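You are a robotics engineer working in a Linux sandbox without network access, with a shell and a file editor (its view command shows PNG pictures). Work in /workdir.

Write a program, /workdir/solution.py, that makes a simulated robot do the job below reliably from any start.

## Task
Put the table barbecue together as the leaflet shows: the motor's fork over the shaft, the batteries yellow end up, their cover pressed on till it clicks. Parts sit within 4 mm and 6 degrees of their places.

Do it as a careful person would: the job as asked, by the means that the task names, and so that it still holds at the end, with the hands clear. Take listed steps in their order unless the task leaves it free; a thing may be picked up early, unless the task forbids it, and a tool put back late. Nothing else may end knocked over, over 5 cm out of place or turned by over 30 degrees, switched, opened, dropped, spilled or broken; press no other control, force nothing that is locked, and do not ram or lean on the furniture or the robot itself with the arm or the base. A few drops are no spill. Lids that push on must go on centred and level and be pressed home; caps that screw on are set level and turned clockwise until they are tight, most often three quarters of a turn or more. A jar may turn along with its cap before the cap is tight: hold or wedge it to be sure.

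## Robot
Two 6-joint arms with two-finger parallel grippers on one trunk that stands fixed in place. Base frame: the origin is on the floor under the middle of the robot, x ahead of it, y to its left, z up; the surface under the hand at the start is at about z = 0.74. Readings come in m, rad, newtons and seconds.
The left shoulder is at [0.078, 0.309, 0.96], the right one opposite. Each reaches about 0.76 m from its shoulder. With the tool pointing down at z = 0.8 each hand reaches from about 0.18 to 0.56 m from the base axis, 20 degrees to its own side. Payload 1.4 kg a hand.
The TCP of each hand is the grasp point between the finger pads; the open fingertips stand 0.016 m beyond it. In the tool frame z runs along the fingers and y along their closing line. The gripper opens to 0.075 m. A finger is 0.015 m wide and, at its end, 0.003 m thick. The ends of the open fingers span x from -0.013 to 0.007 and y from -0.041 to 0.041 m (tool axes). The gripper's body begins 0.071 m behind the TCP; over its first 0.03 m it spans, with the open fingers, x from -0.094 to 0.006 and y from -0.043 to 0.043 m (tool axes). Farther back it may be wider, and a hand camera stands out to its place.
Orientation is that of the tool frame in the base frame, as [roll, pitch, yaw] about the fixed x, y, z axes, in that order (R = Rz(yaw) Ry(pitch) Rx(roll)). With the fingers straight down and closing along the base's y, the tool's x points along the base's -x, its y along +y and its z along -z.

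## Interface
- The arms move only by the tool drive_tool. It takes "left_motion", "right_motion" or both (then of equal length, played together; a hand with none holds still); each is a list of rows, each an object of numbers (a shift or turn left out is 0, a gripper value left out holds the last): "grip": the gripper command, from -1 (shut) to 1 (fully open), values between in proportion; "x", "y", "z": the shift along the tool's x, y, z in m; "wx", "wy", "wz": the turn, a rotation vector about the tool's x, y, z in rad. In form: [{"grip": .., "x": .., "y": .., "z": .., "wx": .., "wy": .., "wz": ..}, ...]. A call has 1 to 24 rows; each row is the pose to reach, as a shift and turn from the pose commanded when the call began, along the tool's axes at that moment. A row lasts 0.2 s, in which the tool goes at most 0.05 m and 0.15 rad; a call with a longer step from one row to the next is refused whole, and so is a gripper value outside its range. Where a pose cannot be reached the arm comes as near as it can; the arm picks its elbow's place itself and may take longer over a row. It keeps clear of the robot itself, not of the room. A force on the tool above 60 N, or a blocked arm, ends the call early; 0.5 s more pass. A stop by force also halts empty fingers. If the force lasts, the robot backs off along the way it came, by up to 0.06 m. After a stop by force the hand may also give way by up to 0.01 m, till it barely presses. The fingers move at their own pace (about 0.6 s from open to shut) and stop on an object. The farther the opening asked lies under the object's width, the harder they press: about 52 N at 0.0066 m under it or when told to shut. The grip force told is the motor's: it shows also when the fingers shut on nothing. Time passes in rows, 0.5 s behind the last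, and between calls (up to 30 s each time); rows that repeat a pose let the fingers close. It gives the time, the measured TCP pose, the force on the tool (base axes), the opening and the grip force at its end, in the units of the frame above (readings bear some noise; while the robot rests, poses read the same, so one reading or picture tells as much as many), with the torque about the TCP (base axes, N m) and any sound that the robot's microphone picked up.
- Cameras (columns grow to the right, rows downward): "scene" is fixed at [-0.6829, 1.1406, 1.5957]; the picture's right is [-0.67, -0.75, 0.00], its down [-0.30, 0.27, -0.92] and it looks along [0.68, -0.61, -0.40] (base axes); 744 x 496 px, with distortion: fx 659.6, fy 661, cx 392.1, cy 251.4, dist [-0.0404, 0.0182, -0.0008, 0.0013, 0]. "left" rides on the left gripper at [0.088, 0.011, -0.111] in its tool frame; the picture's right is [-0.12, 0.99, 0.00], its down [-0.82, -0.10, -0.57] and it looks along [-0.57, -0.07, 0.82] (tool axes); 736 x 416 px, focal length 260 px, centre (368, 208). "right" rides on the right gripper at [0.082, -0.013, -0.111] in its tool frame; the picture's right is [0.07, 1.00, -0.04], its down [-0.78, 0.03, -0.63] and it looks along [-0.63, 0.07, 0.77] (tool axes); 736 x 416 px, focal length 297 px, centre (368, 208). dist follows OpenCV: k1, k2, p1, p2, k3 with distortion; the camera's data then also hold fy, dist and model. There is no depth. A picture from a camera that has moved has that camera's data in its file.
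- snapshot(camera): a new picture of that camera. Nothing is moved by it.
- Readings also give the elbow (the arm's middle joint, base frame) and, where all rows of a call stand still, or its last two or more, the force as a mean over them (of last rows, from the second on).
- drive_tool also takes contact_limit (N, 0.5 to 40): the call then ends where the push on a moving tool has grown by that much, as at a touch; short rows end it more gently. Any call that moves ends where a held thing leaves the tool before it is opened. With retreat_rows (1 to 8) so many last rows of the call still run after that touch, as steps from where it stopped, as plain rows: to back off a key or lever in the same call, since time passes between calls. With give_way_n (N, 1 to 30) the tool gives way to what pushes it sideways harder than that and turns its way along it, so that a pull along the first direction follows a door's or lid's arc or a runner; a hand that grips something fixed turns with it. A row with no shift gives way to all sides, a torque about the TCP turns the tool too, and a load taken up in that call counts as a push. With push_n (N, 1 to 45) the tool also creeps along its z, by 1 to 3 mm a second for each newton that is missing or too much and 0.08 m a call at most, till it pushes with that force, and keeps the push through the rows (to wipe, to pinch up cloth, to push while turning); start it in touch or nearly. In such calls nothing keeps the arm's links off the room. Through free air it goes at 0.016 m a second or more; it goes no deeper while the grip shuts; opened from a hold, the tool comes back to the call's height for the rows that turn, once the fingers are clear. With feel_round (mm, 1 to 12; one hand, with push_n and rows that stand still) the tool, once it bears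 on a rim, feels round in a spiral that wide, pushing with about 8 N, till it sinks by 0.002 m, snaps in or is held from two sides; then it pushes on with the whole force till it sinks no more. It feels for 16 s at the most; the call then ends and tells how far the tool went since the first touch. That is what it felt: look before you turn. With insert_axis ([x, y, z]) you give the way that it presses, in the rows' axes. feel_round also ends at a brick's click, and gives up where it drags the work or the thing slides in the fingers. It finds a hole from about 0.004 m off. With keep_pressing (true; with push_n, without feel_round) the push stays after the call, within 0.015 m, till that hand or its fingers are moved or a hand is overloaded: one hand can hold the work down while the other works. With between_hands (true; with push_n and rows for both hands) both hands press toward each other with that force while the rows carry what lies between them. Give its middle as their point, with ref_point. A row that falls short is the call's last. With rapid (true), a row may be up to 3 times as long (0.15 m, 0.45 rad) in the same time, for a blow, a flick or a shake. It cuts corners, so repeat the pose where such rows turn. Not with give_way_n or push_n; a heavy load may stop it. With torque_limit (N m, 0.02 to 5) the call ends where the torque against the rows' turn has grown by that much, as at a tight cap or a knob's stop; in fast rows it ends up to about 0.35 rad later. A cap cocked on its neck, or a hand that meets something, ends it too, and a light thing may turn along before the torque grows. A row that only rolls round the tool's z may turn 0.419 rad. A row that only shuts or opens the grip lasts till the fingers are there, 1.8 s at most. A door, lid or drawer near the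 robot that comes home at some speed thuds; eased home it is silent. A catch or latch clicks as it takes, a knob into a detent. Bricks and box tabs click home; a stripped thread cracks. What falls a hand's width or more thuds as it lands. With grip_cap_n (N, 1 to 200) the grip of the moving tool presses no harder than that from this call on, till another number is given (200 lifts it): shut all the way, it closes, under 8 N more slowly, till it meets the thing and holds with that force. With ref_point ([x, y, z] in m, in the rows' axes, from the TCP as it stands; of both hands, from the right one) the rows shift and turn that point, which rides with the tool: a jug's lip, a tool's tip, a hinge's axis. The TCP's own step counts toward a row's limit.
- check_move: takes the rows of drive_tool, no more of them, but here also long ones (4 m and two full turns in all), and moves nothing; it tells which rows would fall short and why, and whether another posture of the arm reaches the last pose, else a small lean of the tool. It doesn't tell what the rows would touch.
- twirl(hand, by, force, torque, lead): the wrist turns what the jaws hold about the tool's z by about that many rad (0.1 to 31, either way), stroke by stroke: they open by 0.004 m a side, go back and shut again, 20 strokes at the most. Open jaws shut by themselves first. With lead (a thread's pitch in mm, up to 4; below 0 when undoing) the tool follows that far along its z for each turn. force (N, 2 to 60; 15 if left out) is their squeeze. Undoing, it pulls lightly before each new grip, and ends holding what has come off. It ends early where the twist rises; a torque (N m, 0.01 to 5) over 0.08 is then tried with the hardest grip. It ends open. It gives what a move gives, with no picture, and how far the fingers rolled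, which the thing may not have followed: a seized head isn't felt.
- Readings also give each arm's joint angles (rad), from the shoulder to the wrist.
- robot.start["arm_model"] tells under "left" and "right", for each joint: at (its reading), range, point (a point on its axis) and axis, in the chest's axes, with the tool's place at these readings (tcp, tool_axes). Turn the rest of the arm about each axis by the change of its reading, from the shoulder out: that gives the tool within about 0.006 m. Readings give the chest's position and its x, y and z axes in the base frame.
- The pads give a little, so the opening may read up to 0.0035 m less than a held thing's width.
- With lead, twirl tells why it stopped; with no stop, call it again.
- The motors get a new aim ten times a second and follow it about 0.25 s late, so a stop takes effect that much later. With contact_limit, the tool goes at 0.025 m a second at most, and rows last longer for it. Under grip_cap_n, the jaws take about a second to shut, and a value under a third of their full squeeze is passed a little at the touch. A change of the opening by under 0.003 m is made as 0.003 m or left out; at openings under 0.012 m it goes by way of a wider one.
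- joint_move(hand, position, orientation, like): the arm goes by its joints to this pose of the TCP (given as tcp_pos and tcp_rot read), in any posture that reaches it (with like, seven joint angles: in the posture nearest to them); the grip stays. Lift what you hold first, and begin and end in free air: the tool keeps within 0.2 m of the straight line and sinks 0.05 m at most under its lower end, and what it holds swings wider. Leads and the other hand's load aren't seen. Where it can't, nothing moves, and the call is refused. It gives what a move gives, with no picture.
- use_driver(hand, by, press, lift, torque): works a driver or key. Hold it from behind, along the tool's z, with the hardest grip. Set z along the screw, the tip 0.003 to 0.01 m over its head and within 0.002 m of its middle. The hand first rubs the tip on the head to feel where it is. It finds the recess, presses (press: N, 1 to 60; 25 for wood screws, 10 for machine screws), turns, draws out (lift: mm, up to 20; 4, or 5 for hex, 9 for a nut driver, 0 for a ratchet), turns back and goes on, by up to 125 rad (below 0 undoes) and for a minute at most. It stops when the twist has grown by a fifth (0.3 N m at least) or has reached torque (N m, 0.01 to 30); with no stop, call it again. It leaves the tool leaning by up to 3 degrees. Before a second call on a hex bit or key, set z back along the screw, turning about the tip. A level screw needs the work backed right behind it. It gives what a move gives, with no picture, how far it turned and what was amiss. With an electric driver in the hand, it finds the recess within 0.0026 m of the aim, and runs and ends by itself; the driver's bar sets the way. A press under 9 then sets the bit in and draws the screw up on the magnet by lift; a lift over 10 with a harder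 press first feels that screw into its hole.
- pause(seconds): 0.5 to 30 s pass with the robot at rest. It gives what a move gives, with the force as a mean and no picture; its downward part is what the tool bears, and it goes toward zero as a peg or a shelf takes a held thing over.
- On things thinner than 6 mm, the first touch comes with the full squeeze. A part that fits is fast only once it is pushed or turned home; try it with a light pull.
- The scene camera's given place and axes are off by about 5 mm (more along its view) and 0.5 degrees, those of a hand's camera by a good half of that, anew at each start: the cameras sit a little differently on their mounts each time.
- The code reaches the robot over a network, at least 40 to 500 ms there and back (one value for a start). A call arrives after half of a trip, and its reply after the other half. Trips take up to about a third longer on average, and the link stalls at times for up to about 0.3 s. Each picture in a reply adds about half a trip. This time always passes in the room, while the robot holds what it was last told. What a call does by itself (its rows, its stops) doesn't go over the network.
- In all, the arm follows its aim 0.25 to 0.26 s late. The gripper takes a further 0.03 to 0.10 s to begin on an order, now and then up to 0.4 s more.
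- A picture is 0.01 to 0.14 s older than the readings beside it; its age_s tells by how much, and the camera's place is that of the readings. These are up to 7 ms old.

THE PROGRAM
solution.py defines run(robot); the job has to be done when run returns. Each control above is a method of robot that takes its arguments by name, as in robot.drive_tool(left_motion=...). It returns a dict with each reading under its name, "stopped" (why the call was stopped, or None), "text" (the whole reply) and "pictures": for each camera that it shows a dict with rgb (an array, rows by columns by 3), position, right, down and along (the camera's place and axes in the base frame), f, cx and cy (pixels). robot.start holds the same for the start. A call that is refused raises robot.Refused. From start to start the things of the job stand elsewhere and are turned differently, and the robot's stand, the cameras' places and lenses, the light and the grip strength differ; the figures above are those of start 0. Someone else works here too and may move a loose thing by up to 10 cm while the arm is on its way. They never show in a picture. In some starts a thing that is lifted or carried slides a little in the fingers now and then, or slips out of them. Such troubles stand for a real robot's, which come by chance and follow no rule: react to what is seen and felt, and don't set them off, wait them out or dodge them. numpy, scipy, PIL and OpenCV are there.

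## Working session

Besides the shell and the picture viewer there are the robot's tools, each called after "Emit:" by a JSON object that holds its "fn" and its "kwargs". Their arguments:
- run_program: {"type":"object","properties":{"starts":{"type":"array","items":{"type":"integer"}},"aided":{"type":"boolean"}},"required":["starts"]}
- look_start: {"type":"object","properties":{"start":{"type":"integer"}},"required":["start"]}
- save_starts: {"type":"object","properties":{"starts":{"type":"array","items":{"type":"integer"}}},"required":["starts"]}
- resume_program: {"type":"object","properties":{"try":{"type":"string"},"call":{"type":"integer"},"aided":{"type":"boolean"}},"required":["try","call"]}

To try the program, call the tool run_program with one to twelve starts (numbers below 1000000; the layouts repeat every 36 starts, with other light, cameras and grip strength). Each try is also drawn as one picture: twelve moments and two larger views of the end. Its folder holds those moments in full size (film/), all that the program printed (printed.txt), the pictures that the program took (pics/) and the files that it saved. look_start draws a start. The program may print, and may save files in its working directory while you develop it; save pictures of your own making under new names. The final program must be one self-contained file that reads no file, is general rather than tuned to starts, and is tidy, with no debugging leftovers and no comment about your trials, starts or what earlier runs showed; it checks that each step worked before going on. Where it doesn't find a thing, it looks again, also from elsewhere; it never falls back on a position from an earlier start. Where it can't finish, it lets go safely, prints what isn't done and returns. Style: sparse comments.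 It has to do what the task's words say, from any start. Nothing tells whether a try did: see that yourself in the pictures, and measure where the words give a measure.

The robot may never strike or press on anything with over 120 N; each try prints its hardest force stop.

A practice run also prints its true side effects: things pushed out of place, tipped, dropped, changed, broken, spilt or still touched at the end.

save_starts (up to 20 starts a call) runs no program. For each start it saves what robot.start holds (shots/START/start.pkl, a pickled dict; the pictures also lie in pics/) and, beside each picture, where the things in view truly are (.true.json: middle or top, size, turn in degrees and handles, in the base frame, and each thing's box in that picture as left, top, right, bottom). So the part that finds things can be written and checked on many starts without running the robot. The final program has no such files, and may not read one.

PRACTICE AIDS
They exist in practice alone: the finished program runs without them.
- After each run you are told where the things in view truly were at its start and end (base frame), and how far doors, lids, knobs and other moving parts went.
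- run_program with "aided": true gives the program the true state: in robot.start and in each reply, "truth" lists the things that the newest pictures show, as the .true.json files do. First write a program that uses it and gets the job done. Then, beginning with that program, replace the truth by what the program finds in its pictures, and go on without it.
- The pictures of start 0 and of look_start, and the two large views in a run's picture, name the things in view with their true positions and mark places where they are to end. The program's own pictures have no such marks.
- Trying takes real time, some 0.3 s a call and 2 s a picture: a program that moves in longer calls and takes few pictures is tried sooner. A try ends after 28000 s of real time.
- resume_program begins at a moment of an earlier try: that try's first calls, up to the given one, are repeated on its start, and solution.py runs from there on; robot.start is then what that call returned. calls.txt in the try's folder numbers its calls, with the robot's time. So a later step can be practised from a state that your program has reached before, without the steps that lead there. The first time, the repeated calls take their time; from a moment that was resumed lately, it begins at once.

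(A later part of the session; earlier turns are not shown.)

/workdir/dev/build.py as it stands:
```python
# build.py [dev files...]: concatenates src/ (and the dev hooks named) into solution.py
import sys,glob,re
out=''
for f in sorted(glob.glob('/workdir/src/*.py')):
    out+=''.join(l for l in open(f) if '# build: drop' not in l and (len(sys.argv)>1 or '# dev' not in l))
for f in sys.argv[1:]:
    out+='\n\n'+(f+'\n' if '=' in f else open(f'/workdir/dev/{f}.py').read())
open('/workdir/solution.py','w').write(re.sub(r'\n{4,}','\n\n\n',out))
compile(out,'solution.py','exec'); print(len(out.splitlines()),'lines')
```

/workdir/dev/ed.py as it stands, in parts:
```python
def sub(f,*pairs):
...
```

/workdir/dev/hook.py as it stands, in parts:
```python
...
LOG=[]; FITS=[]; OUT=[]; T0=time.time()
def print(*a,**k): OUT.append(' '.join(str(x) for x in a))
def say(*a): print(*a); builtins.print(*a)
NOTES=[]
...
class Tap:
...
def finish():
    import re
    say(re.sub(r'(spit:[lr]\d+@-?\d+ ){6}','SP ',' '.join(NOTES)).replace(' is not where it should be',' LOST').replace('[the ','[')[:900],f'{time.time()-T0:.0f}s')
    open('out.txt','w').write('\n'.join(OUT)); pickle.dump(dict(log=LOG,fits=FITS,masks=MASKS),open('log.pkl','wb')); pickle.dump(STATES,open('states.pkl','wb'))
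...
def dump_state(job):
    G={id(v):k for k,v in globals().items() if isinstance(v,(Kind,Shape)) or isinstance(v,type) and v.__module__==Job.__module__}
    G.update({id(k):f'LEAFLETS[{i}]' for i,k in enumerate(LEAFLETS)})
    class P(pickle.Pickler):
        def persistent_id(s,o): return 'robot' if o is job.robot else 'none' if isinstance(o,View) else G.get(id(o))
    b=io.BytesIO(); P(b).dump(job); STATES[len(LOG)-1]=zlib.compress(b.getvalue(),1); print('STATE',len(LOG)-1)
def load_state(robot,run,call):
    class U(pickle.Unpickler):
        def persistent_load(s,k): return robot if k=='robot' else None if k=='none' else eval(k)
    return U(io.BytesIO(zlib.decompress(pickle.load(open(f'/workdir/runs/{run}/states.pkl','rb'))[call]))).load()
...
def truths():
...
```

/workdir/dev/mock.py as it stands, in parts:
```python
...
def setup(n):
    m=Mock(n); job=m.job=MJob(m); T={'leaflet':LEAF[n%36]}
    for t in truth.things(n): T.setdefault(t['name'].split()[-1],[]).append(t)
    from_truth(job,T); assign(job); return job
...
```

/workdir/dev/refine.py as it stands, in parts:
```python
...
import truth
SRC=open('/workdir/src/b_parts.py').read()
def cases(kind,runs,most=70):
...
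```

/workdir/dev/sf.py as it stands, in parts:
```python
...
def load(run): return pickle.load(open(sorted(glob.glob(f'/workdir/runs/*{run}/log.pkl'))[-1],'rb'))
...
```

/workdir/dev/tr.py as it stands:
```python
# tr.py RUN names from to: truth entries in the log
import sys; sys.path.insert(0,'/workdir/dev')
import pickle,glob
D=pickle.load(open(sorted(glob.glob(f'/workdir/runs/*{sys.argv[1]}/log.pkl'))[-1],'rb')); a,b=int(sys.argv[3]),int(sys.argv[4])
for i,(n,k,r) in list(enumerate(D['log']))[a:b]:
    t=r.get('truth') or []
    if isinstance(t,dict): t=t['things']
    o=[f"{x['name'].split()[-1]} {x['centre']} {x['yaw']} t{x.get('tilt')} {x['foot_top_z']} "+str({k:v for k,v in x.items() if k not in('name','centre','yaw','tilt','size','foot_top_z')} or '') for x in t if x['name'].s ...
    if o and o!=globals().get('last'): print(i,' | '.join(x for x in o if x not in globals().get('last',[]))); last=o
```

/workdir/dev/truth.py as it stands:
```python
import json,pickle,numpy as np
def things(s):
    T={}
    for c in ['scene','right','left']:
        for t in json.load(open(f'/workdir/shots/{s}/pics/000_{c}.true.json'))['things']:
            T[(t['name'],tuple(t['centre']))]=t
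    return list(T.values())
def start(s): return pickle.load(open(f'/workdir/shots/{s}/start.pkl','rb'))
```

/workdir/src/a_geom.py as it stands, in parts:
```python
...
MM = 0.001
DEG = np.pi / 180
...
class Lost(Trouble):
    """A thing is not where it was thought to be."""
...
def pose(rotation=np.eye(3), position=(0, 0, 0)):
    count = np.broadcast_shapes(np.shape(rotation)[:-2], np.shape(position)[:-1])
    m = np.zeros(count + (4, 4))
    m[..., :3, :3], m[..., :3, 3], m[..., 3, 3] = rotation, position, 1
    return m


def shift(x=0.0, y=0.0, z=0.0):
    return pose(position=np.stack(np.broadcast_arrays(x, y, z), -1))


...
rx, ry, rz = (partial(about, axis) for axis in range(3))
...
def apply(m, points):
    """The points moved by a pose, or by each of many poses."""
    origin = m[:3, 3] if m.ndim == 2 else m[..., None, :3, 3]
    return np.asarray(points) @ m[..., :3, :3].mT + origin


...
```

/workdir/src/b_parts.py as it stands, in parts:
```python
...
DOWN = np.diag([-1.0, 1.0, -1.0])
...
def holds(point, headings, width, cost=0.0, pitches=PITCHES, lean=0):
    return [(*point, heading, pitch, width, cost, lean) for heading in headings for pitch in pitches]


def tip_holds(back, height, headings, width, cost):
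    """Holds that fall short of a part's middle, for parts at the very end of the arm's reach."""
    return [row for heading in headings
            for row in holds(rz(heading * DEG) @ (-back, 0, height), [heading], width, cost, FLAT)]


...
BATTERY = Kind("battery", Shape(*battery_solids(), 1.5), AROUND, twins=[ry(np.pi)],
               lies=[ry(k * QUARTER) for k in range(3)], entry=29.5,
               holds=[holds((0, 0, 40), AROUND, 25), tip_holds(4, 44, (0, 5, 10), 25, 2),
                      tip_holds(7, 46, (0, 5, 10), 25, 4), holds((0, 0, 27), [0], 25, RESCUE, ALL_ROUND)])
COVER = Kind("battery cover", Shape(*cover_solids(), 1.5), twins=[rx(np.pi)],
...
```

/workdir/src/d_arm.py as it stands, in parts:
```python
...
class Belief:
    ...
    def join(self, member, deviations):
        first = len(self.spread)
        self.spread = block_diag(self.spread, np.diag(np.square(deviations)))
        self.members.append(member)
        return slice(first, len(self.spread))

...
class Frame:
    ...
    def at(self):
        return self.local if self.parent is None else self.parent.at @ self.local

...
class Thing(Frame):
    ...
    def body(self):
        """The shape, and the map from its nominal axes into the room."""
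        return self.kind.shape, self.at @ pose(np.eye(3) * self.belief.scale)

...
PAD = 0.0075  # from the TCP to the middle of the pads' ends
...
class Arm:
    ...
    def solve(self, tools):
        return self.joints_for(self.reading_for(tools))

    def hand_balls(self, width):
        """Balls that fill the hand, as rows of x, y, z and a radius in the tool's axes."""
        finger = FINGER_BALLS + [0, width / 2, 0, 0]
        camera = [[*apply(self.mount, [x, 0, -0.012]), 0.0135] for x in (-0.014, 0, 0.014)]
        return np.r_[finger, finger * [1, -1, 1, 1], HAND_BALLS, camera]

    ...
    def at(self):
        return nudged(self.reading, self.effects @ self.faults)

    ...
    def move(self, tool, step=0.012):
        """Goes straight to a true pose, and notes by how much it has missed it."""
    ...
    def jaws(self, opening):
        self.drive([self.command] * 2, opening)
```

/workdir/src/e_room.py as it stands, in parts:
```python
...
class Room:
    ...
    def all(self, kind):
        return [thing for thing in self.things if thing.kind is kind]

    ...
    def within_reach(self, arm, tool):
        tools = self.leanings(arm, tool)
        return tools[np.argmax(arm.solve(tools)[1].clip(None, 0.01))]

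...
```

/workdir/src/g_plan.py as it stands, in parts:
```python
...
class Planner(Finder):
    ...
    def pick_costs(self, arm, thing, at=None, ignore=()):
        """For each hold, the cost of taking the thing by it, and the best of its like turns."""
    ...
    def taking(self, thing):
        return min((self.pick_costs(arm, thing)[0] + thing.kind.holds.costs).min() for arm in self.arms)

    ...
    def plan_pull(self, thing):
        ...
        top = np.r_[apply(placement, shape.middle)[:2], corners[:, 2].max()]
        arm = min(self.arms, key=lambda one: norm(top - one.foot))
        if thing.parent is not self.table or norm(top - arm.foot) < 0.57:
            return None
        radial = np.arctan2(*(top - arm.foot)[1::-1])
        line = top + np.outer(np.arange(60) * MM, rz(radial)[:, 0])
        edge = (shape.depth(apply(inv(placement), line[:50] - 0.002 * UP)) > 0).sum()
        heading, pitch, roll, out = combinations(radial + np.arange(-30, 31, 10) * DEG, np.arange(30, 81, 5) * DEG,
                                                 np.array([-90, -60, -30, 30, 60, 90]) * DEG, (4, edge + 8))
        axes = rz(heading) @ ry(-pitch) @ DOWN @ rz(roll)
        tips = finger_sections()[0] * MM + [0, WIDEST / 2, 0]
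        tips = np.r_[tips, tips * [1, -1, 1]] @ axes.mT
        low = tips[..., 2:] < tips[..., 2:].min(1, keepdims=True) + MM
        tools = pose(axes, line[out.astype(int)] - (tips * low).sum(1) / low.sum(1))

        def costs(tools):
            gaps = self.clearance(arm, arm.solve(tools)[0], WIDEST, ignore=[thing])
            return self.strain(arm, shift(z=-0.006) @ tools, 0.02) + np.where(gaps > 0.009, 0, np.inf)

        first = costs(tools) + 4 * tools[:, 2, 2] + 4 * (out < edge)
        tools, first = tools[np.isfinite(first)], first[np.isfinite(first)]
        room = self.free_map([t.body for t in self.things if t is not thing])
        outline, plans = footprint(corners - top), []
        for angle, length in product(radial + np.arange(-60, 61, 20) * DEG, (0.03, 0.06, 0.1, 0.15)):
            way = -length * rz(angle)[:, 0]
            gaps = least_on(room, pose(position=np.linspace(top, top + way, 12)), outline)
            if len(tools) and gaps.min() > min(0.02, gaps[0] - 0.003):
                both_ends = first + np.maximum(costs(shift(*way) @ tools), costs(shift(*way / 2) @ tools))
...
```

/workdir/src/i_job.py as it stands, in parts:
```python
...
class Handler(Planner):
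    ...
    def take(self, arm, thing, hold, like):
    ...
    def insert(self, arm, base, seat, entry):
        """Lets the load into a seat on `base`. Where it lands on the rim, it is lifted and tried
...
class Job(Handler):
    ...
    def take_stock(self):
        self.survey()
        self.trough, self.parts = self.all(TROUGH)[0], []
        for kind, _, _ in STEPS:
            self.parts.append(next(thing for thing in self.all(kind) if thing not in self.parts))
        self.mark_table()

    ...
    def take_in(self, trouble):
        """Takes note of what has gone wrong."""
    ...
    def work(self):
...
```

```bash
cd /workdir && cat > /tmp/pk2.py <<'E'
import sys; sys.argv=sys.argv[:1]; sys.path.insert(0,'/workdir/dev')
from mock import *
P=builtins.print
for n in (29,65,101):
    job=setup(n); arm=job.arms[1]
    t=max(job.all(BATTERY),key=lambda t:norm(t.at[:3,3]-arm.foot)); rad=np.arctan2(*(t.at[:3,3]-arm.foot)[1::-1])
    P(n,t.at[:3,3]*1000,norm((t.at[:3,3]-arm.foot)[:2]),job.scale,arm.mount[:3,3]*1000)
    for back,h in ((7,46),(10,48),(12,50)):
        o=[]
        for p in range(62,78,2):
            ax=rz(rad)@ry(-p*DEG)@DOWN; tool=pose(ax,t.at[:3,3]+rz(rad)@[-back*MM,0,h*MM*job.scale]-PAD*ax[:,2])
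            a,sp=arm.solve(tool); b=arm.hand_balls(.05); g=(apply(tool,b[:,:3])[:,2]-b[:,3]-job.level).min()
            tip=apply(inv(pose(rz(rad),t.at[:3,3]))@tool,[.0063,0,.015])*1000
            o.append(f'{p}: r{sp/7*1000:.0f} g{g*1000:.0f} t{tip[0]:.0f},{tip[2]-46.5*job.scale:.0f}')
        P(' ',back,h,' | '.join(o))
E
python /tmp/pk2.py; python dev/tr.py 020_start29 battery 0 80
```

```text
29 [ 802. -333.  749.] 0.7427334649791942 0.9743589743589743 [  86.29   -7.59 -110.94]
  7 46 62: r-1 g7 t-3,-10 | 64: r4 g1 t-3,-9 | 66: r8 g-4 t-3,-9 | 68: r13 g-9 t-2,-9 | 70: r17 g-15 t-2,-9 | 72: r20 g-20 t-2,-9 | 74: r23 g-25 t-2,-9 | 76: r26 g-30 t-1,-8
  10 48 62: r2 g9 t-6,-8 | 64: r7 g3 t-6,-7 | 66: r11 g-2 t-6,-7 | 68: r16 g-7 t-5,-7 | 70: r20 g-13 t-5,-7 | 72: r23 g-18 t-5,-7 | 74: r27 g-23 t-5,-7 | 76: r29 g-28 t-4,-6
  12 50 62: r4 g11 t-8,-6 | 64: r9 g5 t-8,-6 | 66: r14 g-0 t-8,-5 | 68: r18 g-5 t-7,-5 | 70: r22 g-11 t-7,-5 | 72: r26 g-16 t-7,-5 | 74: r29 g-21 t-7,-5 | 76: r32 g-27 t-6,-5
65 [ 802. -333.  749.] 0.7427334649791942 0.9743589743589743 [  79.8    -3.84 -106.57]
  7 46 62: r-1 g12 t-3,-10 | 64: r4 g7 t-3,-9 | 66: r8 g1 t-3,-9 | 68: r13 g-4 t-2,-9 | 70: r17 g-9 t-2,-9 | 72: r20 g-14 t-2,-9 | 74: r23 g-19 t-2,-9 | 76: r26 g-24 t-1,-8
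  10 48 62: r2 g14 t-6,-8 | 64: r7 g9 t-6,-7 | 66: r11 g3 t-6,-7 | 68: r16 g-2 t-5,-7 | 70: r20 g-7 t-5,-7 | 72: r23 g-12 t-5,-7 | 74: r27 g-17 t-5,-7 | 76: r29 g-22 t-4,-6
  12 50 62: r4 g16 t-8,-6 | 64: r9 g10 t-8,-6 | 66: r14 g5 t-8,-5 | 68: r18 g0 t-7,-5 | 70: r22 g-5 t-7,-5 | 72: r26 g-10 t-7,-5 | 74: r29 g-15 t-7,-5 | 76: r32 g-20 t-6,-5
101 [ 802. -333.  749.] 0.7427334649791942 0.9743589743589743 [  82.55  -13.68 -111.78]
  7 46 62: r-1 g11 t-3,-10 | 64: r4 g5 t-3,-9 | 66: r8 g-0 t-3,-9 | 68: r13 g-6 t-2,-9 | 70: r17 g-11 t-2,-9 | 72: r20 g-16 t-2,-9 | 74: r23 g-21 t-2,-9 | 76: r26 g-27 t-1,-8
  10 48 62: r2 g13 t-6,-8 | 64: r7 g7 t-6,-7 | 66: r11 g2 t-6,-7 | 68: r16 g-4 t-5,-7 | 70: r20 g-9 t-5,-7 | 72: r23 g-14 t-5,-7 | 74: r27 g-19 t-5,-7 | 76: r29 g-25 t-4,-6
  12 50 62: r4 g15 t-8,-6 | 64: r9 g9 t-8,-6 | 66: r14 g4 t-8,-5 | 68: r18 g-2 t-7,-5 | 70: r22 g-7 t-7,-5 | 72: r26 g-12 t-7,-5 | 74: r29 g-18 t-7,-5 | 76: r32 g-23 t-6,-5
0 battery [0.61, -0.552, 0.772] -33.0 t0 [0.749, 0.796]  | battery [0.802, -0.333, 0.772] -58.0 t0 [0.749, 0.796] 
41 battery [0.802, -0.333, 0.773] -58.0 t1 [0.749, 0.796] 
42 battery [0.716, -0.33, 0.772] -58.0 t0 [0.749, 0.796] 
43 battery [0.715, -0.33, 0.772] -58.0 t0 [0.749, 0.796] 
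```

```bash
cd /workdir && python - <<'E'
import sys; sys.path.insert(0,'dev')
from ed import sub
sub('src/g_plan.py',
'(4, edge + 8))','(4, edge + 2, edge + 8))',
'first = costs(tools) + 4 * tools[:, 2, 2] + 4 * (out < edge)','first = (costs(tools) + 4 * tools[:, 2, 2] + 3 * np.abs(np.cos(roll))\n                 + 3 * (out < edge) + (out < edge + 8))')
sub('src/b_parts.py','''tip_holds(4, 44, (0, 5, 10), 25, 2),
                      tip_holds(7, 46, (0, 5, 10), 25, 4), holds(''','''tip_holds(4, 44, (0, 5, 10), 25, 2),
                      holds(''')
E
cat > dev/r6.py <<'E'
def run(robot):
    tap=Tap(robot)
    try:
        job=load_state(tap,RUN,CALL)
        for t in job.things: t.pulls=getattr(t,'pulls',0)
        job.take_stock=lambda:0; job.__dict__.pop('take_stock'); Job.take_stock=lambda s:0
        act=Job.act; Job.act=lambda s:len(s.done)<UNTIL and len(LOG)<globals().get('MOST',300) and act(s)
        job.work()
    except Exception: say(traceback.format_exc()[-500:])
    finish()
E
grep "STATE\|NOTE" runs/024_start43/out.txt | grep -A3 "NOTE pull" | head -5; python dev/build.py hook 'RUN,CALL,UNTIL="024_start43",267,7' r6
```

```text
NOTE pullbattery[-0.2  1.2 -0.5 -1.7 -0.3 -1.8][-0.08  0.04 -0.  ] 255
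NOTE slid0 268
NOTE [the battery is not where it should be #268] 268
STATE 267
2641 lines
```

Emit:
{"fn": "resume_program", "kwargs": {"try": "024_start43", "call": 267, "aided": true}}

```text
start 43: the program ran to its end; ended at 839 s after 150 calls; force stops 0; side effects: none; picture: runs/026_start43/film.png
truly, at the start (base frame, m): barbecue trough middle [0.553, -0.153, 0.82], turned -102.0 degrees; charcoal grate middle [0.359, -0.072, 0.765], turned -94.0 degrees; notched spit rest middle [0.385, -0.42, 0.774], turned 7.0 degrees; notched spit rest middle [0.38, -0.377, 0.774], turned 7.0 degrees; brass worm shaft middle [0.384, -0.484, 0.759], turned -176.0 degrees; red spit motor middle [0.306, -0.281, 0.77], turned 116.0 degrees; blue battery middle [0.726, -0.472, 0.761], turned -57.0 degrees; blue battery middle [0.747, -0.416, 0.761], turned 53.0 degrees; cogged spit middle [0.458, 0.345, 0.76], turned -88.0 degrees; cogged spit middle [0.46, 0.298, 0.76], turned -88.0 degrees; cogged spit middle [0.462, 0.251, 0.76], turned -88.0 degrees; cogged spit middle [0.464, 0.203, 0.76], turned -88.0 degrees; cogged spit middle [0.466, 0.156, 0.76], turned -88.0 degrees; cogged spit middle [0.468, 0.108, 0.76], turned -88.0 degrees; red cog guard middle [0.42, -0.639, 0.749], turned -158.0 degrees; battery cover middle [0.592, -0.39, 0.751], turned -73.0 degrees
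truly, at the end (base frame, m): barbecue trough middle [0.421, -0.062, 0.82], turned -173.0 degrees; charcoal grate middle [0.443, -0.036, 0.814], turned -173.0 degrees; notched spit rest middle [0.435, 0.042, 0.855], turned 7.0 degrees; notched spit rest middle [0.453, -0.111, 0.855], turned 7.0 degrees; brass worm shaft middle [0.459, -0.134, 0.85], turned -173.0 degrees; red spit motor middle [0.299, -0.153, 0.844], turned -173.0 degrees; blue battery middle [0.295, -0.169, 0.87], turned 14.0 degrees; blue battery middle [0.596, -0.359, 0.749], turned 48.0 degrees; cogged spit middle [0.458, 0.345, 0.76], turned -88.0 degrees; cogged spit middle [0.46, 0.298, 0.76], turned -88.0 degrees; cogged spit middle [0.462, 0.251, 0.76], turned -88.0 degrees; cogged spit middle [0.464, 0.203, 0.76], turned -88.0 degrees; cogged spit middle [0.466, 0.156, 0.76], turned -88.0 degrees; cogged spit middle [0.468, 0.108, 0.76], turned -88.0 degrees; red cog guard middle [0.42, -0.639, 0.749], turned -158.0 degrees; battery cover middle [0.448, -0.278, 0.751], turned -66.0 degrees
Traceback (most recent call last):
  File "solution.py", line 2639, in run
    job.work()
    ~~~~~~~~^^
  File "solution.py", line 2508, in work
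    raise Trouble("the job makes no headway")
<run_path>.Trouble: the job makes no headway

found[  42  -23   10  101  -68 -121] battery:r186@60 ? pullbattery[-0.1  1.2 -0.4 -1.9 -0.3 -1.7][-0.1   0.11 -0.  ] slid0 pullbattery[-0.2  1.2 -0.5 -1.6 -0.1 -1.7][-0.1   0.11 -0.  ] slid0 pullbattery[-0.2  1.1 -0.4 -1.3 -0.1 -1.7][-0.07  0.07 -0.  ] slid0 pullbattery[-0.1  1.  -0.4 -1.3 -0.1 -1.7][-0.04  0.04 -0.  ] slid0 pullbattery[-0.1  1.  -0.5 -1.1 -0.1 -1.7][-0.01  0.03 -0.  ] slid0 pullbattery[-0.1  1.  -0.4 -1.1 -0.1 -1.7][-0.04  0.09 -0.  ] slid0 pullbattery[-0.   1.1 -0.5 -1.1 -0.   1.5][-0.01  0.03 -0.  ] slid0 pullbattery[-0.   1.1 -0.5 -1.1 -0.2  0.7][-0.14  0.06 -0.  ] slid0 [no hand can bring the battery to its seat #151] 1247s
```

```bash
cd /workdir && cat > /tmp/sl.py <<'E'
import pickle,glob,os,numpy as np
for f in sorted(glob.glob('runs/*/out.txt')):
    if 'held thing left' not in open(f).read(): continue
    L=pickle.load(open(f.replace('out.txt','log.pkl'),'rb'))['log']; last=-9
    for i,(n,k,r) in enumerate(L):
        if 'held thing left' in r.get('text','') and i>last+2:
            last=i; side=[s for s in('left','right') if s+'_motion' in k or k.get('hand')==s][0]
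            j=max(j for j in range(i) if any(x.get('grip')==-1 for x in L[j][1].get(side+'_motion',[])))
            a,b=L[j][2],r
            moved=[(x['name'].split()[-1],x['centre'],x.get('tilt')) for x in (L[min(i+3,len(L)-1)][2].get('truth') or []) if min([np.linalg.norm(np.subtract(x['centre'],y['centre'])) for y in a.get('truth') or [] if y['name']==x['name']]+[1])>.004]
            print(f.split('/')[1],i,'dt',round(b['clock']-a['clock'],1),'w',a[side+'_gripper_width'],(np.subtract(b[side+'_tcp_pos'],a[side+'_tcp_pos'])*1000).round(),moved[:2])
E
python /tmp/sl.py; ls -d runs/* | wc -l; grep -l "put together\|guard:" runs/*/out.txt | tr '\n' ' '; cat dev/md.py
```

```text
014_start33 79 dt 3.8 w 0.0031 [  1.   1. 116.] []
015_start1 234 dt 5.7 w 0.0227 [ -9.   6. 179.] [('battery', [0.785, -0.136, 0.761], 90)]
022_start1 111 dt 2.9 w 0.0109 [ 1. -1. 34.] []
023_start47 409 dt 5.8 w 0.024 [  4.   0. 153.] [('battery', [0.764, -0.298, 0.746], 90)]
023_start47 651 dt 5.7 w 0.004 [ -1.  -1. 176.] [('spit', [0.478, 0.173, 0.763], 42)]
024_start42 116 dt 6.8 w 0.0115 [-1.  3. 82.] []
024_start51 249 dt 2.5 w 0.0353 [-4. -0. 18.] [('block', [0.366, -0.45, 0.748], 0)]
56
runs/018_start0/out.txt runs/018_start5/out.txt runs/018_start7/out.txt runs/022_start27/out.txt runs/023_start39/out.txt runs/023_start44/out.txt runs/023_start45/out.txt runs/023_start46/out.txt runs/023_start47/out.txt runs/024_start40/out.txt runs/024_start42/out.txt runs/024_start48/out.txt runs/024_start49/out.txt runs/024_start51/out.txt runs/024_start54/out.txt runs/024_start55/out.txt # md.py layout steps count: mock of recovering a part that lies somewhere on the table
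from mock import *
import mock
n=int(sys.argv[1]); job=setup(n); rng=np.random.default_rng(n)
for step in map(int,sys.argv[2].split(',')):
    while len(job.done)<step or any(a.held for a in job.arms) or step and not job.docked: job.act()
    for a in job.arms: job.park(a)
    t=job.parts[step]; line=np.linspace(t.at[:2,3],job.seat(step)[:2,3],10); job.bring_trough=lambda s:False
    for i in range(int(sys.argv[3])):
        k=(i+1)%len(t.kind.lies); lie=job.lying(t.kind.lies[k]); S=pose(rz(rng.uniform(0,7,20000)),np.c_[np.tile(line,(2000,1))+rng.normal(size=(20000,2))*np.linspace(.01,.2,20000)[:,None],np.full(20000,job.level)]); S=S[(least_on(job.free_map([x.body for x in job.things if x is not t]),S,footprint(apply(lie,t.kind.shape.probes)))>.008)&(S[:,0,3]>.22)][0]@lie
        t.attach(job.table,S,STANDING); t.fallen=True; t.tried.clear(); job.done.discard(step); EV.clear(); job.bad=2; t0=time.time(); p=t.at[:2,3],round(yaw_of(S@inv(lie))/DEG)
        try:
            for _ in range(14):
                if step in job.done: break
                try: job.act()
                except Trouble as e: job.take_in(e)
        except Trouble: EV.append('FAIL %s %s'%([np.isfinite(job.pick_costs(a,t)[0]).sum().item() for a in job.arms],[np.isfinite(job.seat_costs(a,step)[t.kind.holds.rows[:,6]>4.4]).sum().item() for a in job.arms]))
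        builtins.print(n,step,'lie',k,*p,f'{time.time()-t0:.0f}s',*EV,flush=True)
        for a in job.arms: a.held=None
        job.suppose_seated(step); job.done.add(step); t.fallen=False; job.bad=0
```

```bash
cd /workdir && python dev/tr.py 026_start43 battery,cover 40 160 | sed 's/\[0\.[0-9]*, 0\.[0-9]*\] *\(|\|$\)/|/g' | cut -c1-150 | awk 'NR%2==1' | head -14; cat > /tmp/st.py <<'E'
import sys,os,pickle,cv2,glob
sys.path.insert(0,'/workdir'); import solution; from solution import *
P=builtins.print
run=sys.argv[1]; S=pickle.load(open(f'/workdir/runs/{run}/states.pkl','rb'))
for call in [k for k in S if int(sys.argv[2].split(':')[0])<=k<=int(sys.argv[2].split(':')[1])]:
    job=load_state(None,run,call); step=min(set(range(15))-job.done); t=job.parts[step]
    c=[job.pick_costs(a,t)[0]+t.kind.holds.costs for a in job.arms]
    P(call,t.kind.name,t.fallen,(apply(t.body[1],t.kind.shape.middle)*1000).round(),'z',t.at[:3,2],'x',t.at[:3,0],[(int(np.isfinite(x).sum()),round(float(x.min()),1)) for x in c])
E
python /tmp/st.py 026_start43 40:160
```

```text
40 battery [0.295, -0.169, 0.87] 14.0 t0 | battery [0.727, -0.406, 0.749] 61.0 t90 | cover [0.592, -0.39, 0.751] -73.0 t0 |
58 battery [0.696, -0.383, 0.749] 57.0 t90 | cover [0.545, -0.337, 0.751] -72.0 t0 |
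60 cover [0.523, -0.312, 0.751] -72.0 t0 |
84 battery [0.634, -0.351, 0.749] -126.0 t90 |
96 battery [0.622, -0.349, 0.749] -128.0 t90 |
119 battery [0.619, -0.351, 0.749] -131.0 t90 |
132 battery [0.615, -0.351, 0.749] -133.0 t90 |
144 battery [0.608, -0.35, 0.749] -135.0 t90 |
146 cover [0.448, -0.278, 0.751] -66.0 t0 |
49 battery True [ 726. -408.  749.] z [-0.88  0.48  0.  ] x [ 0. -0.  1.] [(0, inf), (0, inf)]
63 battery True [ 694. -384.  750.] z [-0.83  0.55  0.01] x [ 0.   -0.01  1.  ] [(0, inf), (1, 7.8)]
76 battery True [ 657. -359.  750.] z [-0.84  0.54  0.01] x [ 0.01 -0.01  1.  ] [(0, inf), (0, inf)]
88 battery True [ 634. -349.  751.] z [-0.81  0.59  0.02] x [ 0.01 -0.02  1.  ] [(0, inf), (0, inf)]
100 battery True [ 622. -346.  751.] z [-0.79  0.61  0.01] x [ 0.01 -0.01  1.  ] [(0, inf), (0, inf)]
112 battery True [ 620. -347.  750.] z [-0.76  0.65  0.01] x [ 0.   -0.01  1.  ] [(0, inf), (0, inf)]
124 battery True [ 616. -347.  750.] z [-0.74  0.67  0.01] x [ 0.   -0.01  1.  ] [(0, inf), (0, inf)]
137 battery True [ 610. -348.  750.] z [-0.71  0.7   0.01] x [ 0.01 -0.01  1.  ] [(0, inf), (0, inf)]
150 battery True [ 596. -354.  751.] z [-0.76  0.64  0.01] x [ 0.01 -0.01  1.  ] [(0, inf), (0, inf)]
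```

```bash
cd /workdir && cat > dev/r7.py <<'E'
def drop(job,arm,h):
    t=arm.held; arm.move(job.within_reach(arm,shift(z=h)@arm.aim),.02); w=arm.width; arm.held=None
    arm.jaws(max(w+.005,.0125)); arm.held=t
def middle(t): return apply(t.body[1],t.kind.shape.middle)
def true_of(t):
    T=[x for x in truths().get(t.kind.name.split()[-1],[])]
    return min(T,key=lambda x:norm(x['centre']-middle(t)))
def run(robot):
    tap=Tap(robot); R=[]
    try:
        job=Job(tap); job.take_stock(); rng=np.random.default_rng(int(robot.start['left_tcp_pos'][0]*1e4))
        for step in (1,int(rng.integers(8,14)),3,4,5,7,14):
            t=job.parts[step]; P=[]
            for a in job.arms:
                c,l=job.pick_costs(a,t); c=c+t.kind.holds.costs; P.append((c.min(),a,c.argmin(),l[c.argmin()]))
            c,arm,h,l=min(P,key=lambda p:p[0]); p0=middle(t)
            if c>3: continue
            try:
                job.take(arm,t,h,l); H=rng.uniform(.01,.09); drop(job,arm,H); job.take_in(Lost(t)); dump_state(job); n=len(LOG)-1; job.act()
                x=true_of(t); e=middle(t)-x['centre']
                R.append(f"{t.kind.name.split()[-1][:3]}#{n} h{H*1000:.0f} d{norm((x['centre']-p0)[:2])*1000:.0f} z{(x['centre'][2]-job.level)*1000:.0f} t{x['tilt']}/{np.degrees(np.arccos(t.at[2,2])):.0f} e{norm(e)*1000:.0f} c{job.taking(t):.0f}")
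            except Trouble as e: R.append(f'{t.kind.name}#{len(LOG)} {str(e)[-14:]}'); job.missing.clear(); arm.held=None
        dump_state(job)
    except Exception: say(traceback.format_exc()[-500:])
    NOTES[:]=[';'.join(R)]; finish()
E
python dev/build.py hook r7
```

```text
2653 lines
```

Emit:
{"fn": "run_program", "kwargs": {"starts": [0,2,9,12,21,23,28,34], "aided": true}}

```text
start 0: the program ran to its end; ended at 350 s after 202 calls; force stops 0; side effects: none; picture: runs/027_start0/film.png
truly, at the start (base frame, m): barbecue trough middle [0.64, -0.092, 0.82], turned -173.0 degrees; charcoal grate middle [0.388, -0.016, 0.767], turned -106.0 degrees; notched spit rest middle [0.466, -0.328, 0.776], turned 1.0 degrees; notched spit rest middle [0.465, -0.287, 0.776], turned 1.0 degrees; brass worm shaft middle [0.378, -0.399, 0.761], turned -6.0 degrees; red spit motor middle [0.331, -0.204, 0.772], turned -109.0 degrees; blue battery middle [0.459, -0.206, 0.763], turned -28.0 degrees; blue battery middle [0.414, -0.559, 0.763], turned 86.0 degrees; cogged spit middle [0.473, 0.387, 0.763], turned -99.0 degrees; cogged spit middle [0.466, 0.343, 0.763], turned -99.0 degrees; cogged spit middle [0.46, 0.297, 0.763], turned -99.0 degrees; cogged spit middle [0.453, 0.253, 0.763], turned -99.0 degrees; cogged spit middle [0.446, 0.207, 0.763], turned -99.0 degrees; cogged spit middle [0.439, 0.163, 0.763], turned -99.0 degrees; red cog guard middle [0.435, -0.487, 0.752], turned 4.0 degrees; battery cover middle [0.626, -0.415, 0.754], turned 26.0 degrees
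truly, at the end (base frame, m): barbecue trough middle [0.64, -0.092, 0.82], turned -173.0 degrees; charcoal grate middle [0.388, -0.016, 0.767], turned -106.0 degrees; notched spit rest middle [0.466, -0.328, 0.776], turned 1.0 degrees; notched spit rest middle [0.472, -0.285, 0.775], turned 1.0 degrees; brass worm shaft middle [0.38, -0.398, 0.761], turned -7.0 degrees; red spit motor middle [0.347, -0.158, 0.761], turned -109.0 degrees; blue battery middle [0.459, -0.206, 0.763], turned -28.0 degrees; blue battery middle [0.414, -0.558, 0.763], turned 86.0 degrees; cogged spit middle [0.473, 0.387, 0.763], turned -99.0 degrees; cogged spit middle [0.466, 0.343, 0.763], turned -99.0 degrees; cogged spit middle [0.46, 0.297, 0.763], turned -99.0 degrees; cogged spit middle [0.453, 0.253, 0.763], turned -99.0 degrees; cogged spit middle [0.446, 0.207, 0.763], turned -99.0 degrees; cogged spit middle [0.44, 0.164, 0.763], turned -99.0 degrees; red cog guard middle [0.433, -0.487, 0.752], turned 4.0 degrees; battery cover middle [0.634, -0.42, 0.754], turned 15.0 degrees
res#44 h52 d6 z35 t10/10 e4 c0;spi#69 h84 d5 z24 t9/1 e8 c0;sha#94 h34 d5 z21 t45/0 e5 c0;mot#118 h60 d49 z21 t71/71 e5 c1;bat#142 h17 d5 z23 t0/0 e5 c0;cov#166 h87 d5 z14 t0/1 e6 c6;gua#190 h88 d7 z12 t0/0 e5 c0 904s

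start 2: the program ran to its end; ended at 372 s after 208 calls; force stops 0; side effects: none; picture: runs/027_start2/film.png
truly, at the start (base frame, m): barbecue trough middle [0.538, 0.03, 0.818], turned -117.0 degrees; charcoal grate middle [0.268, 0.082, 0.764], turned -95.0 degrees; notched spit rest middle [0.348, -0.247, 0.772], turned 2.0 degrees; notched spit rest middle [0.347, -0.204, 0.772], turned 2.0 degrees; brass worm shaft middle [0.342, -0.324, 0.757], turned 170.0 degrees; red spit motor middle [0.262, -0.102, 0.768], turned -81.0 degrees; blue battery middle [0.527, -0.181, 0.76], turned 171.0 degrees; blue battery middle [0.358, -0.095, 0.76], turned 161.0 degrees; cogged spit middle [0.378, 0.496, 0.759], turned -98.0 degrees; cogged spit middle [0.371, 0.45, 0.759], turned -98.0 degrees; cogged spit middle [0.365, 0.404, 0.759], turned -98.0 degrees; cogged spit middle [0.359, 0.358, 0.759], turned -98.0 degrees; cogged spit middle [0.352, 0.312, 0.759], turned -98.0 degrees; cogged spit middle [0.346, 0.266, 0.759], turned -98.0 degrees; red cog guard middle [0.375, -0.461, 0.748], turned -158.0 degrees; battery cover middle [0.645, -0.223, 0.75], turned 90.0 degrees
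truly, at the end (base frame, m): barbecue trough middle [0.538, 0.03, 0.818], turned -117.0 degrees; charcoal grate middle [0.268, 0.082, 0.764], turned -95.0 degrees; notched spit rest middle [0.348, -0.247, 0.772], turned 2.0 degrees; notched spit rest middle [0.354, -0.206, 0.772], turned 2.0 degrees; brass worm shaft middle [0.344, -0.325, 0.758], turned 170.0 degrees; red spit motor middle [0.268, -0.131, 0.758], turned 100.0 degrees; blue battery middle [0.527, -0.181, 0.76], turned 171.0 degrees; blue battery middle [0.357, -0.093, 0.76], turned 161.0 degrees; cogged spit middle [0.378, 0.496, 0.759], turned -98.0 degrees; cogged spit middle [0.371, 0.45, 0.759], turned -98.0 degrees; cogged spit middle [0.364, 0.404, 0.759], turned -98.0 degrees; cogged spit middle [0.359, 0.358, 0.759], turned -98.0 degrees; cogged spit middle [0.352, 0.312, 0.759], turned -98.0 degrees; cogged spit middle [0.346, 0.266, 0.759], turned -98.0 degrees; red cog guard middle [0.375, -0.461, 0.748], turned -158.0 degrees; shaft block middle [0.342, -0.324, 0.747], turned -100.0 degrees
res#45 h27 d9 z33 t10/11 e2 c0;spi#70 h46 d4 z21 t9/1 e5 c0;sha#95 h55 d3 z19 t45/1 e3 c0;mot#120 h81 d30 z19 t90/90 e3 c7;bat#146 h38 d2 z22 t0/1 e2 c0;cov#172 h36 d31 z12 t0/1 e4 c1;gua#196 h16 d1 z10 t0/0 e4 c0 899s

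start 9: the program ran to its end; ended at 400 s after 204 calls; force stops 0; side effects: none; picture: runs/027_start9/film.png
truly, at the start (base frame, m): barbecue trough middle [0.51, -0.062, 0.828], turned -77.0 degrees; charcoal grate middle [0.303, -0.062, 0.776], turned -81.0 degrees; notched spit rest middle [0.361, -0.337, 0.785], turned 5.0 degrees; notched spit rest middle [0.357, -0.293, 0.785], turned 5.0 degrees; brass worm shaft middle [0.4, -0.411, 0.771], turned 7.0 degrees; red spit motor middle [0.268, -0.217, 0.781], turned -77.0 degrees; blue battery middle [0.372, -0.568, 0.773], turned 54.0 degrees; blue battery middle [0.439, -0.533, 0.773], turned -61.0 degrees; cogged spit middle [0.329, 0.354, 0.772], turned -59.0 degrees; cogged spit middle [0.352, 0.316, 0.772], turned -59.0 degrees; cogged spit middle [0.376, 0.277, 0.772], turned -58.0 degrees; cogged spit middle [0.398, 0.239, 0.772], turned -59.0 degrees; cogged spit middle [0.421, 0.2, 0.772], turned -60.0 degrees; cogged spit middle [0.444, 0.162, 0.772], turned -59.0 degrees; red cog guard middle [0.406, -0.477, 0.761], turned -1.0 degrees; battery cover middle [0.629, -0.378, 0.763], turned -100.0 degrees
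truly, at the end (base frame, m): barbecue trough middle [0.51, -0.062, 0.828], turned -77.0 degrees; charcoal grate middle [0.303, -0.062, 0.776], turned -81.0 degrees; notched spit rest middle [0.361, -0.336, 0.785], turned 5.0 degrees; notched spit rest middle [0.362, -0.29, 0.784], turned 5.0 degrees; brass worm shaft middle [0.401, -0.411, 0.77], turned 9.0 degrees; red spit motor middle [0.249, -0.21, 0.781], turned -78.0 degrees; blue battery middle [0.372, -0.568, 0.773], turned 54.0 degrees; blue battery middle [0.481, -0.536, 0.761], turned -94.0 degrees; cogged spit middle [0.329, 0.354, 0.772], turned -59.0 degrees; cogged spit middle [0.352, 0.316, 0.772], turned -59.0 degrees; cogged spit middle [0.376, 0.277, 0.772], turned -58.0 degrees; cogged spit middle [0.399, 0.239, 0.772], turned -59.0 degrees; cogged spit middle [0.421, 0.2, 0.772], turned -60.0 degrees; cogged spit middle [0.444, 0.162, 0.772], turned -59.0 degrees; red cog guard middle [0.409, -0.478, 0.761], turned -1.0 degrees; battery cover middle [0.629, -0.36, 0.769], turned -104.0 degrees
res#44 h69 d13 z37 t10/9 e7 c0;spi#69 h87 d6 z25 t9/0 e7 c0;sha#95 h76 d8 z22 t15/0 e4 c0;mot#119 h39 d19 z33 t0/1 e6 c0;bat#144 h33 d47 z13 t90/88 e7 c7;cov#168 h24 d24 z21 t90/89 e7 cinf;gua#192 h60 d8 z14 t0/0 e6 c0 926s

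start 12: the program ran to its end; ended at 358 s after 181 calls; force stops 0; side effects: none; picture: runs/027_start12/film.png
truly, at the start (base frame, m): barbecue trough middle [0.622, -0.121, 0.82], turned 19.0 degrees; charcoal grate middle [0.337, -0.003, 0.768], turned -115.0 degrees; notched spit rest middle [0.328, -0.32, 0.776], turned -3.0 degrees; notched spit rest middle [0.33, -0.276, 0.776], turned -3.0 degrees; brass worm shaft middle [0.325, -0.4, 0.762], turned -174.0 degrees; red spit motor middle [0.352, -0.219, 0.772], turned 91.0 degrees; blue battery middle [0.496, -0.307, 0.764], turned -84.0 degrees; blue battery middle [0.582, -0.491, 0.764], turned 108.0 degrees; cogged spit middle [0.441, 0.394, 0.763], turned -96.0 degrees; cogged spit middle [0.436, 0.35, 0.763], turned -96.0 degrees; cogged spit middle [0.432, 0.305, 0.763], turned -96.0 degrees; cogged spit middle [0.427, 0.261, 0.763], turned -96.0 degrees; cogged spit middle [0.422, 0.215, 0.763], turned -96.0 degrees; cogged spit middle [0.418, 0.171, 0.763], turned -96.0 degrees; red cog guard middle [0.335, -0.472, 0.753], turned 8.0 degrees; battery cover middle [0.365, -0.584, 0.754], turned 51.0 degrees
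truly, at the end (base frame, m): barbecue trough middle [0.622, -0.121, 0.82], turned 19.0 degrees; charcoal grate middle [0.337, -0.002, 0.768], turned -115.0 degrees; notched spit rest middle [0.329, -0.323, 0.776], turned -3.0 degrees; notched spit rest middle [0.329, -0.282, 0.776], turned -3.0 degrees; brass worm shaft middle [0.326, -0.401, 0.762], turned -174.0 degrees; red spit motor middle [0.416, -0.071, 0.761], turned 29.0 degrees; blue battery middle [0.496, -0.307, 0.764], turned -84.0 degrees; blue battery middle [0.667, -0.438, 0.764], turned 109.0 degrees; cogged spit middle [0.441, 0.394, 0.763], turned -96.0 degrees; cogged spit middle [0.436, 0.35, 0.763], turned -96.0 degrees; cogged spit middle [0.431, 0.305, 0.763], turned -96.0 degrees; cogged spit middle [0.427, 0.261, 0.763], turned -96.0 degrees; cogged spit middle [0.422, 0.215, 0.763], turned -96.0 degrees; cogged spit middle [0.418, 0.171, 0.763], turned -96.0 degrees; red cog guard middle [0.335, -0.471, 0.753], turned 8.0 degrees; battery cover middle [0.403, -0.538, 0.754], turned 112.0 degrees
res#44 h54 d16 z35 t10/7 e15 c0;spi#69 h10 d14 z23 t9/0 e14 c0;sha#94 h46 d16 z22 t15/0 e15 c0;mot#119 h85 d153 z20 t71/70 e14 c1;battery#135 e it should be;cov#145 h45 d48 z13 t0/0 e17 c0;gua#169 h54 d15 z13 t0/0 e15 c0 898s

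start 21: the program ran to its end; ended at 409 s after 186 calls; force stops 0; side effects: none; picture: runs/027_start21/film.png
truly, at the start (base frame, m): barbecue trough middle [0.489, -0.01, 0.812], turned -92.0 degrees; charcoal grate middle [0.284, 0.027, 0.759], turned -91.0 degrees; notched spit rest middle [0.408, -0.29, 0.768], turned 7.0 degrees; notched spit rest middle [0.402, -0.245, 0.768], turned 7.0 degrees; brass worm shaft middle [0.399, -0.374, 0.753], turned 176.0 degrees; red spit motor middle [0.305, -0.128, 0.764], turned -124.0 degrees; blue battery middle [0.652, -0.319, 0.755], turned -173.0 degrees; blue battery middle [0.573, -0.265, 0.755], turned -172.0 degrees; cogged spit middle [0.418, 0.474, 0.755], turned -97.0 degrees; cogged spit middle [0.412, 0.429, 0.755], turned -97.0 degrees; cogged spit middle [0.407, 0.383, 0.755], turned -97.0 degrees; cogged spit middle [0.402, 0.338, 0.755], turned -97.0 degrees; cogged spit middle [0.396, 0.292, 0.755], turned -97.0 degrees; cogged spit middle [0.391, 0.248, 0.755], turned -97.0 degrees; red cog guard middle [0.766, -0.243, 0.744], turned 84.0 degrees; battery cover middle [0.651, -0.173, 0.746], turned 90.0 degrees
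truly, at the end (base frame, m): barbecue trough middle [0.489, -0.01, 0.812], turned -92.0 degrees; charcoal grate middle [0.284, 0.027, 0.759], turned -91.0 degrees; notched spit rest middle [0.408, -0.29, 0.768], turned 7.0 degrees; notched spit rest middle [0.401, -0.25, 0.767], turned 7.0 degrees; brass worm shaft middle [0.402, -0.371, 0.753], turned 178.0 degrees; red spit motor middle [0.306, -0.128, 0.764], turned -124.0 degrees; blue battery middle [0.621, -0.281, 0.744], turned -140.0 degrees; blue battery middle [0.573, -0.265, 0.755], turned -172.0 degrees; cogged spit middle [0.418, 0.473, 0.755], turned -97.0 degrees; cogged spit middle [0.412, 0.429, 0.755], turned -97.0 degrees; cogged spit middle [0.407, 0.382, 0.755], turned -96.0 degrees; cogged spit middle [0.402, 0.337, 0.755], turned -97.0 degrees; cogged spit middle [0.396, 0.292, 0.755], turned -97.0 degrees; cogged spit middle [0.391, 0.247, 0.755], turned -97.0 degrees; red cog guard middle [0.766, -0.243, 0.744], turned 84.0 degrees; battery cover middle [0.651, -0.173, 0.746], turned 90.0 degrees
res#45 h79 d5 z33 t10/7 e5 c0;spi#100 h85 d6 z22 t9/0 e5 c0;sha#125 h67 d7 z19 t15/0 e4 c0;mot#149 h70 d6 z30 t0/0 e5 c0;bat#174 h83 d46 z10 t90/90 e5 cinf 959s

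start 23: the program ran to its end; ended at 366 s after 202 calls; force stops 0; side effects: none; picture: runs/027_start23/film.png
truly, at the start (base frame, m): barbecue trough middle [0.516, 0.016, 0.814], turned -92.0 degrees; charcoal grate middle [0.309, 0.068, 0.76], turned -84.0 degrees; notched spit rest middle [0.381, -0.252, 0.769], turned 7.0 degrees; notched spit rest middle [0.376, -0.213, 0.769], turned 7.0 degrees; brass worm shaft middle [0.369, -0.329, 0.754], turned -164.0 degrees; red spit motor middle [0.335, -0.126, 0.765], turned 18.0 degrees; blue battery middle [0.727, -0.186, 0.756], turned 145.0 degrees; blue battery middle [0.599, -0.393, 0.756], turned 88.0 degrees; cogged spit middle [0.281, 0.487, 0.756], turned -41.0 degrees; cogged spit middle [0.316, 0.457, 0.756], turned -41.0 degrees; cogged spit middle [0.351, 0.427, 0.756], turned -41.0 degrees; cogged spit middle [0.386, 0.397, 0.756], turned -41.0 degrees; cogged spit middle [0.422, 0.366, 0.756], turned -41.0 degrees; cogged spit middle [0.457, 0.336, 0.756], turned -41.0 degrees; red cog guard middle [0.386, -0.396, 0.745], turned 13.0 degrees; battery cover middle [0.415, -0.47, 0.747], turned -94.0 degrees
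truly, at the end (base frame, m): barbecue trough middle [0.516, 0.016, 0.814], turned -92.0 degrees; charcoal grate middle [0.309, 0.068, 0.76], turned -84.0 degrees; notched spit rest middle [0.381, -0.252, 0.769], turned 7.0 degrees; notched spit rest middle [0.378, -0.214, 0.769], turned 7.0 degrees; brass worm shaft middle [0.369, -0.33, 0.754], turned -164.0 degrees; red spit motor middle [0.331, -0.129, 0.765], turned 18.0 degrees; blue battery middle [0.727, -0.186, 0.756], turned 145.0 degrees; blue battery middle [0.561, -0.386, 0.745], turned 80.0 degrees; cogged spit middle [0.281, 0.487, 0.756], turned -41.0 degrees; cogged spit middle [0.316, 0.457, 0.756], turned -41.0 degrees; cogged spit middle [0.351, 0.427, 0.756], turned -41.0 degrees; cogged spit middle [0.386, 0.396, 0.756], turned -41.0 degrees; cogged spit middle [0.422, 0.366, 0.756], turned -41.0 degrees; cogged spit middle [0.457, 0.336, 0.756], turned -41.0 degrees; red cog guard middle [0.388, -0.396, 0.745], turned 13.0 degrees; battery cover middle [0.418, -0.469, 0.747], turned -93.0 degrees
res#44 h41 d11 z33 t10/11 e9 c0;spi#69 h70 d8 z20 t9/1 e10 c0;sha#94 h28 d9 z18 t15/0 e10 c0;mot#118 h43 d5 z29 t0/0 e10 c0;bat#142 h12 d30 z8 t90/90 e10 c7;cov#166 h11 d13 z11 t0/0 e10 c1;gua#190 h55 d12 z9 t0/0 e11 c0 922s

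start 28: the program ran to its end; ended at 426 s after 205 calls; force stops 0; side effects: none; picture: runs/027_start28/film.png
truly, at the start (base frame, m): barbecue trough middle [0.566, -0.106, 0.835], turned -94.0 degrees; charcoal grate middle [0.371, -0.052, 0.779], turned -96.0 degrees; notched spit rest middle [0.392, -0.353, 0.788], turned -4.0 degrees; notched spit rest middle [0.395, -0.312, 0.788], turned -4.0 degrees; brass worm shaft middle [0.497, -0.42, 0.773], turned -174.0 degrees; red spit motor middle [0.312, -0.22, 0.784], turned -98.0 degrees; blue battery middle [0.351, -0.652, 0.775], turned -64.0 degrees; blue battery middle [0.386, -0.241, 0.775], turned -18.0 degrees; cogged spit middle [0.492, 0.408, 0.774], turned -100.0 degrees; cogged spit middle [0.484, 0.361, 0.774], turned -100.0 degrees; cogged spit middle [0.475, 0.313, 0.774], turned -100.0 degrees; cogged spit middle [0.467, 0.266, 0.774], turned -100.0 degrees; cogged spit middle [0.459, 0.218, 0.774], turned -100.0 degrees; cogged spit middle [0.451, 0.171, 0.774], turned -100.0 degrees; red cog guard middle [0.373, -0.499, 0.763], turned 6.0 degrees; battery cover middle [0.608, -0.335, 0.765], turned 47.0 degrees
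truly, at the end (base frame, m): barbecue trough middle [0.566, -0.106, 0.835], turned -94.0 degrees; charcoal grate middle [0.372, -0.049, 0.779], turned -96.0 degrees; notched spit rest middle [0.391, -0.36, 0.788], turned -5.0 degrees; notched spit rest middle [0.398, -0.316, 0.788], turned -5.0 degrees; brass worm shaft middle [0.496, -0.421, 0.773], turned -173.0 degrees; red spit motor middle [0.315, -0.185, 0.772], turned -92.0 degrees; blue battery middle [0.352, -0.651, 0.775], turned -65.0 degrees; blue battery middle [0.386, -0.241, 0.775], turned -18.0 degrees; cogged spit middle [0.492, 0.408, 0.774], turned -100.0 degrees; cogged spit middle [0.484, 0.361, 0.774], turned -100.0 degrees; cogged spit middle [0.475, 0.313, 0.774], turned -100.0 degrees; cogged spit middle [0.469, 0.267, 0.774], turned -100.0 degrees; cogged spit middle [0.459, 0.218, 0.774], turned -100.0 degrees; cogged spit middle [0.451, 0.171, 0.774], turned -100.0 degrees; red cog guard middle [0.373, -0.504, 0.763], turned 5.0 degrees; battery cover middle [0.589, -0.353, 0.765], turned 72.0 degrees
res#44 h69 d13 z40 t10/9 e12 c0;spi#69 h87 d10 z25 t9/1 e10 c0;sha#95 h76 d8 z23 t15/0 e11 c0;mot#120 h39 d41 z22 t71/70 e12 c1;bat#145 h33 d14 z25 t0/1 e14 c0;cov#169 h24 d16 z15 t0/1 e4 c0;gua#193 h60 d12 z13 t0/0 e13 c0 956s

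start 34: the program ran to its end; ended at 382 s after 203 calls; force stops 0; side effects: none; picture: runs/027_start34/film.png
truly, at the start (base frame, m): barbecue trough middle [0.594, -0.081, 0.815], turned 3.0 degrees; charcoal grate middle [0.293, -0.058, 0.761], turned -94.0 degrees; notched spit rest middle [0.474, -0.322, 0.769], turned 4.0 degrees; notched spit rest middle [0.471, -0.279, 0.769], turned 4.0 degrees; brass worm shaft middle [0.38, -0.452, 0.755], turned 1.0 degrees; red spit motor middle [0.297, -0.227, 0.766], turned 25.0 degrees; blue battery middle [0.67, -0.366, 0.757], turned -156.0 degrees; blue battery middle [0.624, -0.224, 0.757], turned -139.0 degrees; cogged spit middle [0.421, 0.355, 0.756], turned -80.0 degrees; cogged spit middle [0.429, 0.309, 0.756], turned -80.0 degrees; cogged spit middle [0.437, 0.263, 0.756], turned -80.0 degrees; cogged spit middle [0.445, 0.219, 0.756], turned -80.0 degrees; cogged spit middle [0.453, 0.172, 0.756], turned -80.0 degrees; cogged spit middle [0.461, 0.127, 0.756], turned -80.0 degrees; red cog guard middle [0.348, -0.572, 0.745], turned 1.0 degrees; battery cover middle [0.538, -0.534, 0.747], turned 155.0 degrees
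truly, at the end (base frame, m): barbecue trough middle [0.594, -0.081, 0.815], turned 3.0 degrees; charcoal grate middle [0.293, -0.058, 0.761], turned -94.0 degrees; notched spit rest middle [0.474, -0.322, 0.769], turned 4.0 degrees; notched spit rest middle [0.47, -0.281, 0.769], turned 4.0 degrees; brass worm shaft middle [0.381, -0.457, 0.755], turned 0.0 degrees; red spit motor middle [0.297, -0.226, 0.766], turned 25.0 degrees; blue battery middle [0.628, -0.358, 0.745], turned -99.0 degrees; cogged spit middle [0.421, 0.355, 0.756], turned -80.0 degrees; cogged spit middle [0.429, 0.309, 0.756], turned -80.0 degrees; cogged spit middle [0.437, 0.263, 0.756], turned -80.0 degrees; cogged spit middle [0.444, 0.218, 0.756], turned -80.0 degrees; cogged spit middle [0.453, 0.172, 0.756], turned -80.0 degrees; cogged spit middle [0.461, 0.127, 0.756], turned -80.0 degrees; red cog guard middle [0.349, -0.576, 0.745], turned 0.0 degrees; battery cover middle [0.589, -0.536, 0.747], turned 112.0 degrees; shaft block middle [0.38, -0.457, 0.744], turned -89.0 degrees
res#44 h41 d3 z32 t10/10 e5 c0;spi#69 h78 d4 z21 t9/0 e4 c0;sha#94 h41 d5 z19 t15/1 e5 c0;mot#118 h13 d5 z30 t0/0 e4 c0;bat#143 h77 d40 z9 t90/90 e6 cinf;cov#167 h66 d57 z11 t0/1 e6 c1;gua#191 h55 d7 z9 t0/0 e7 c0 933s
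```

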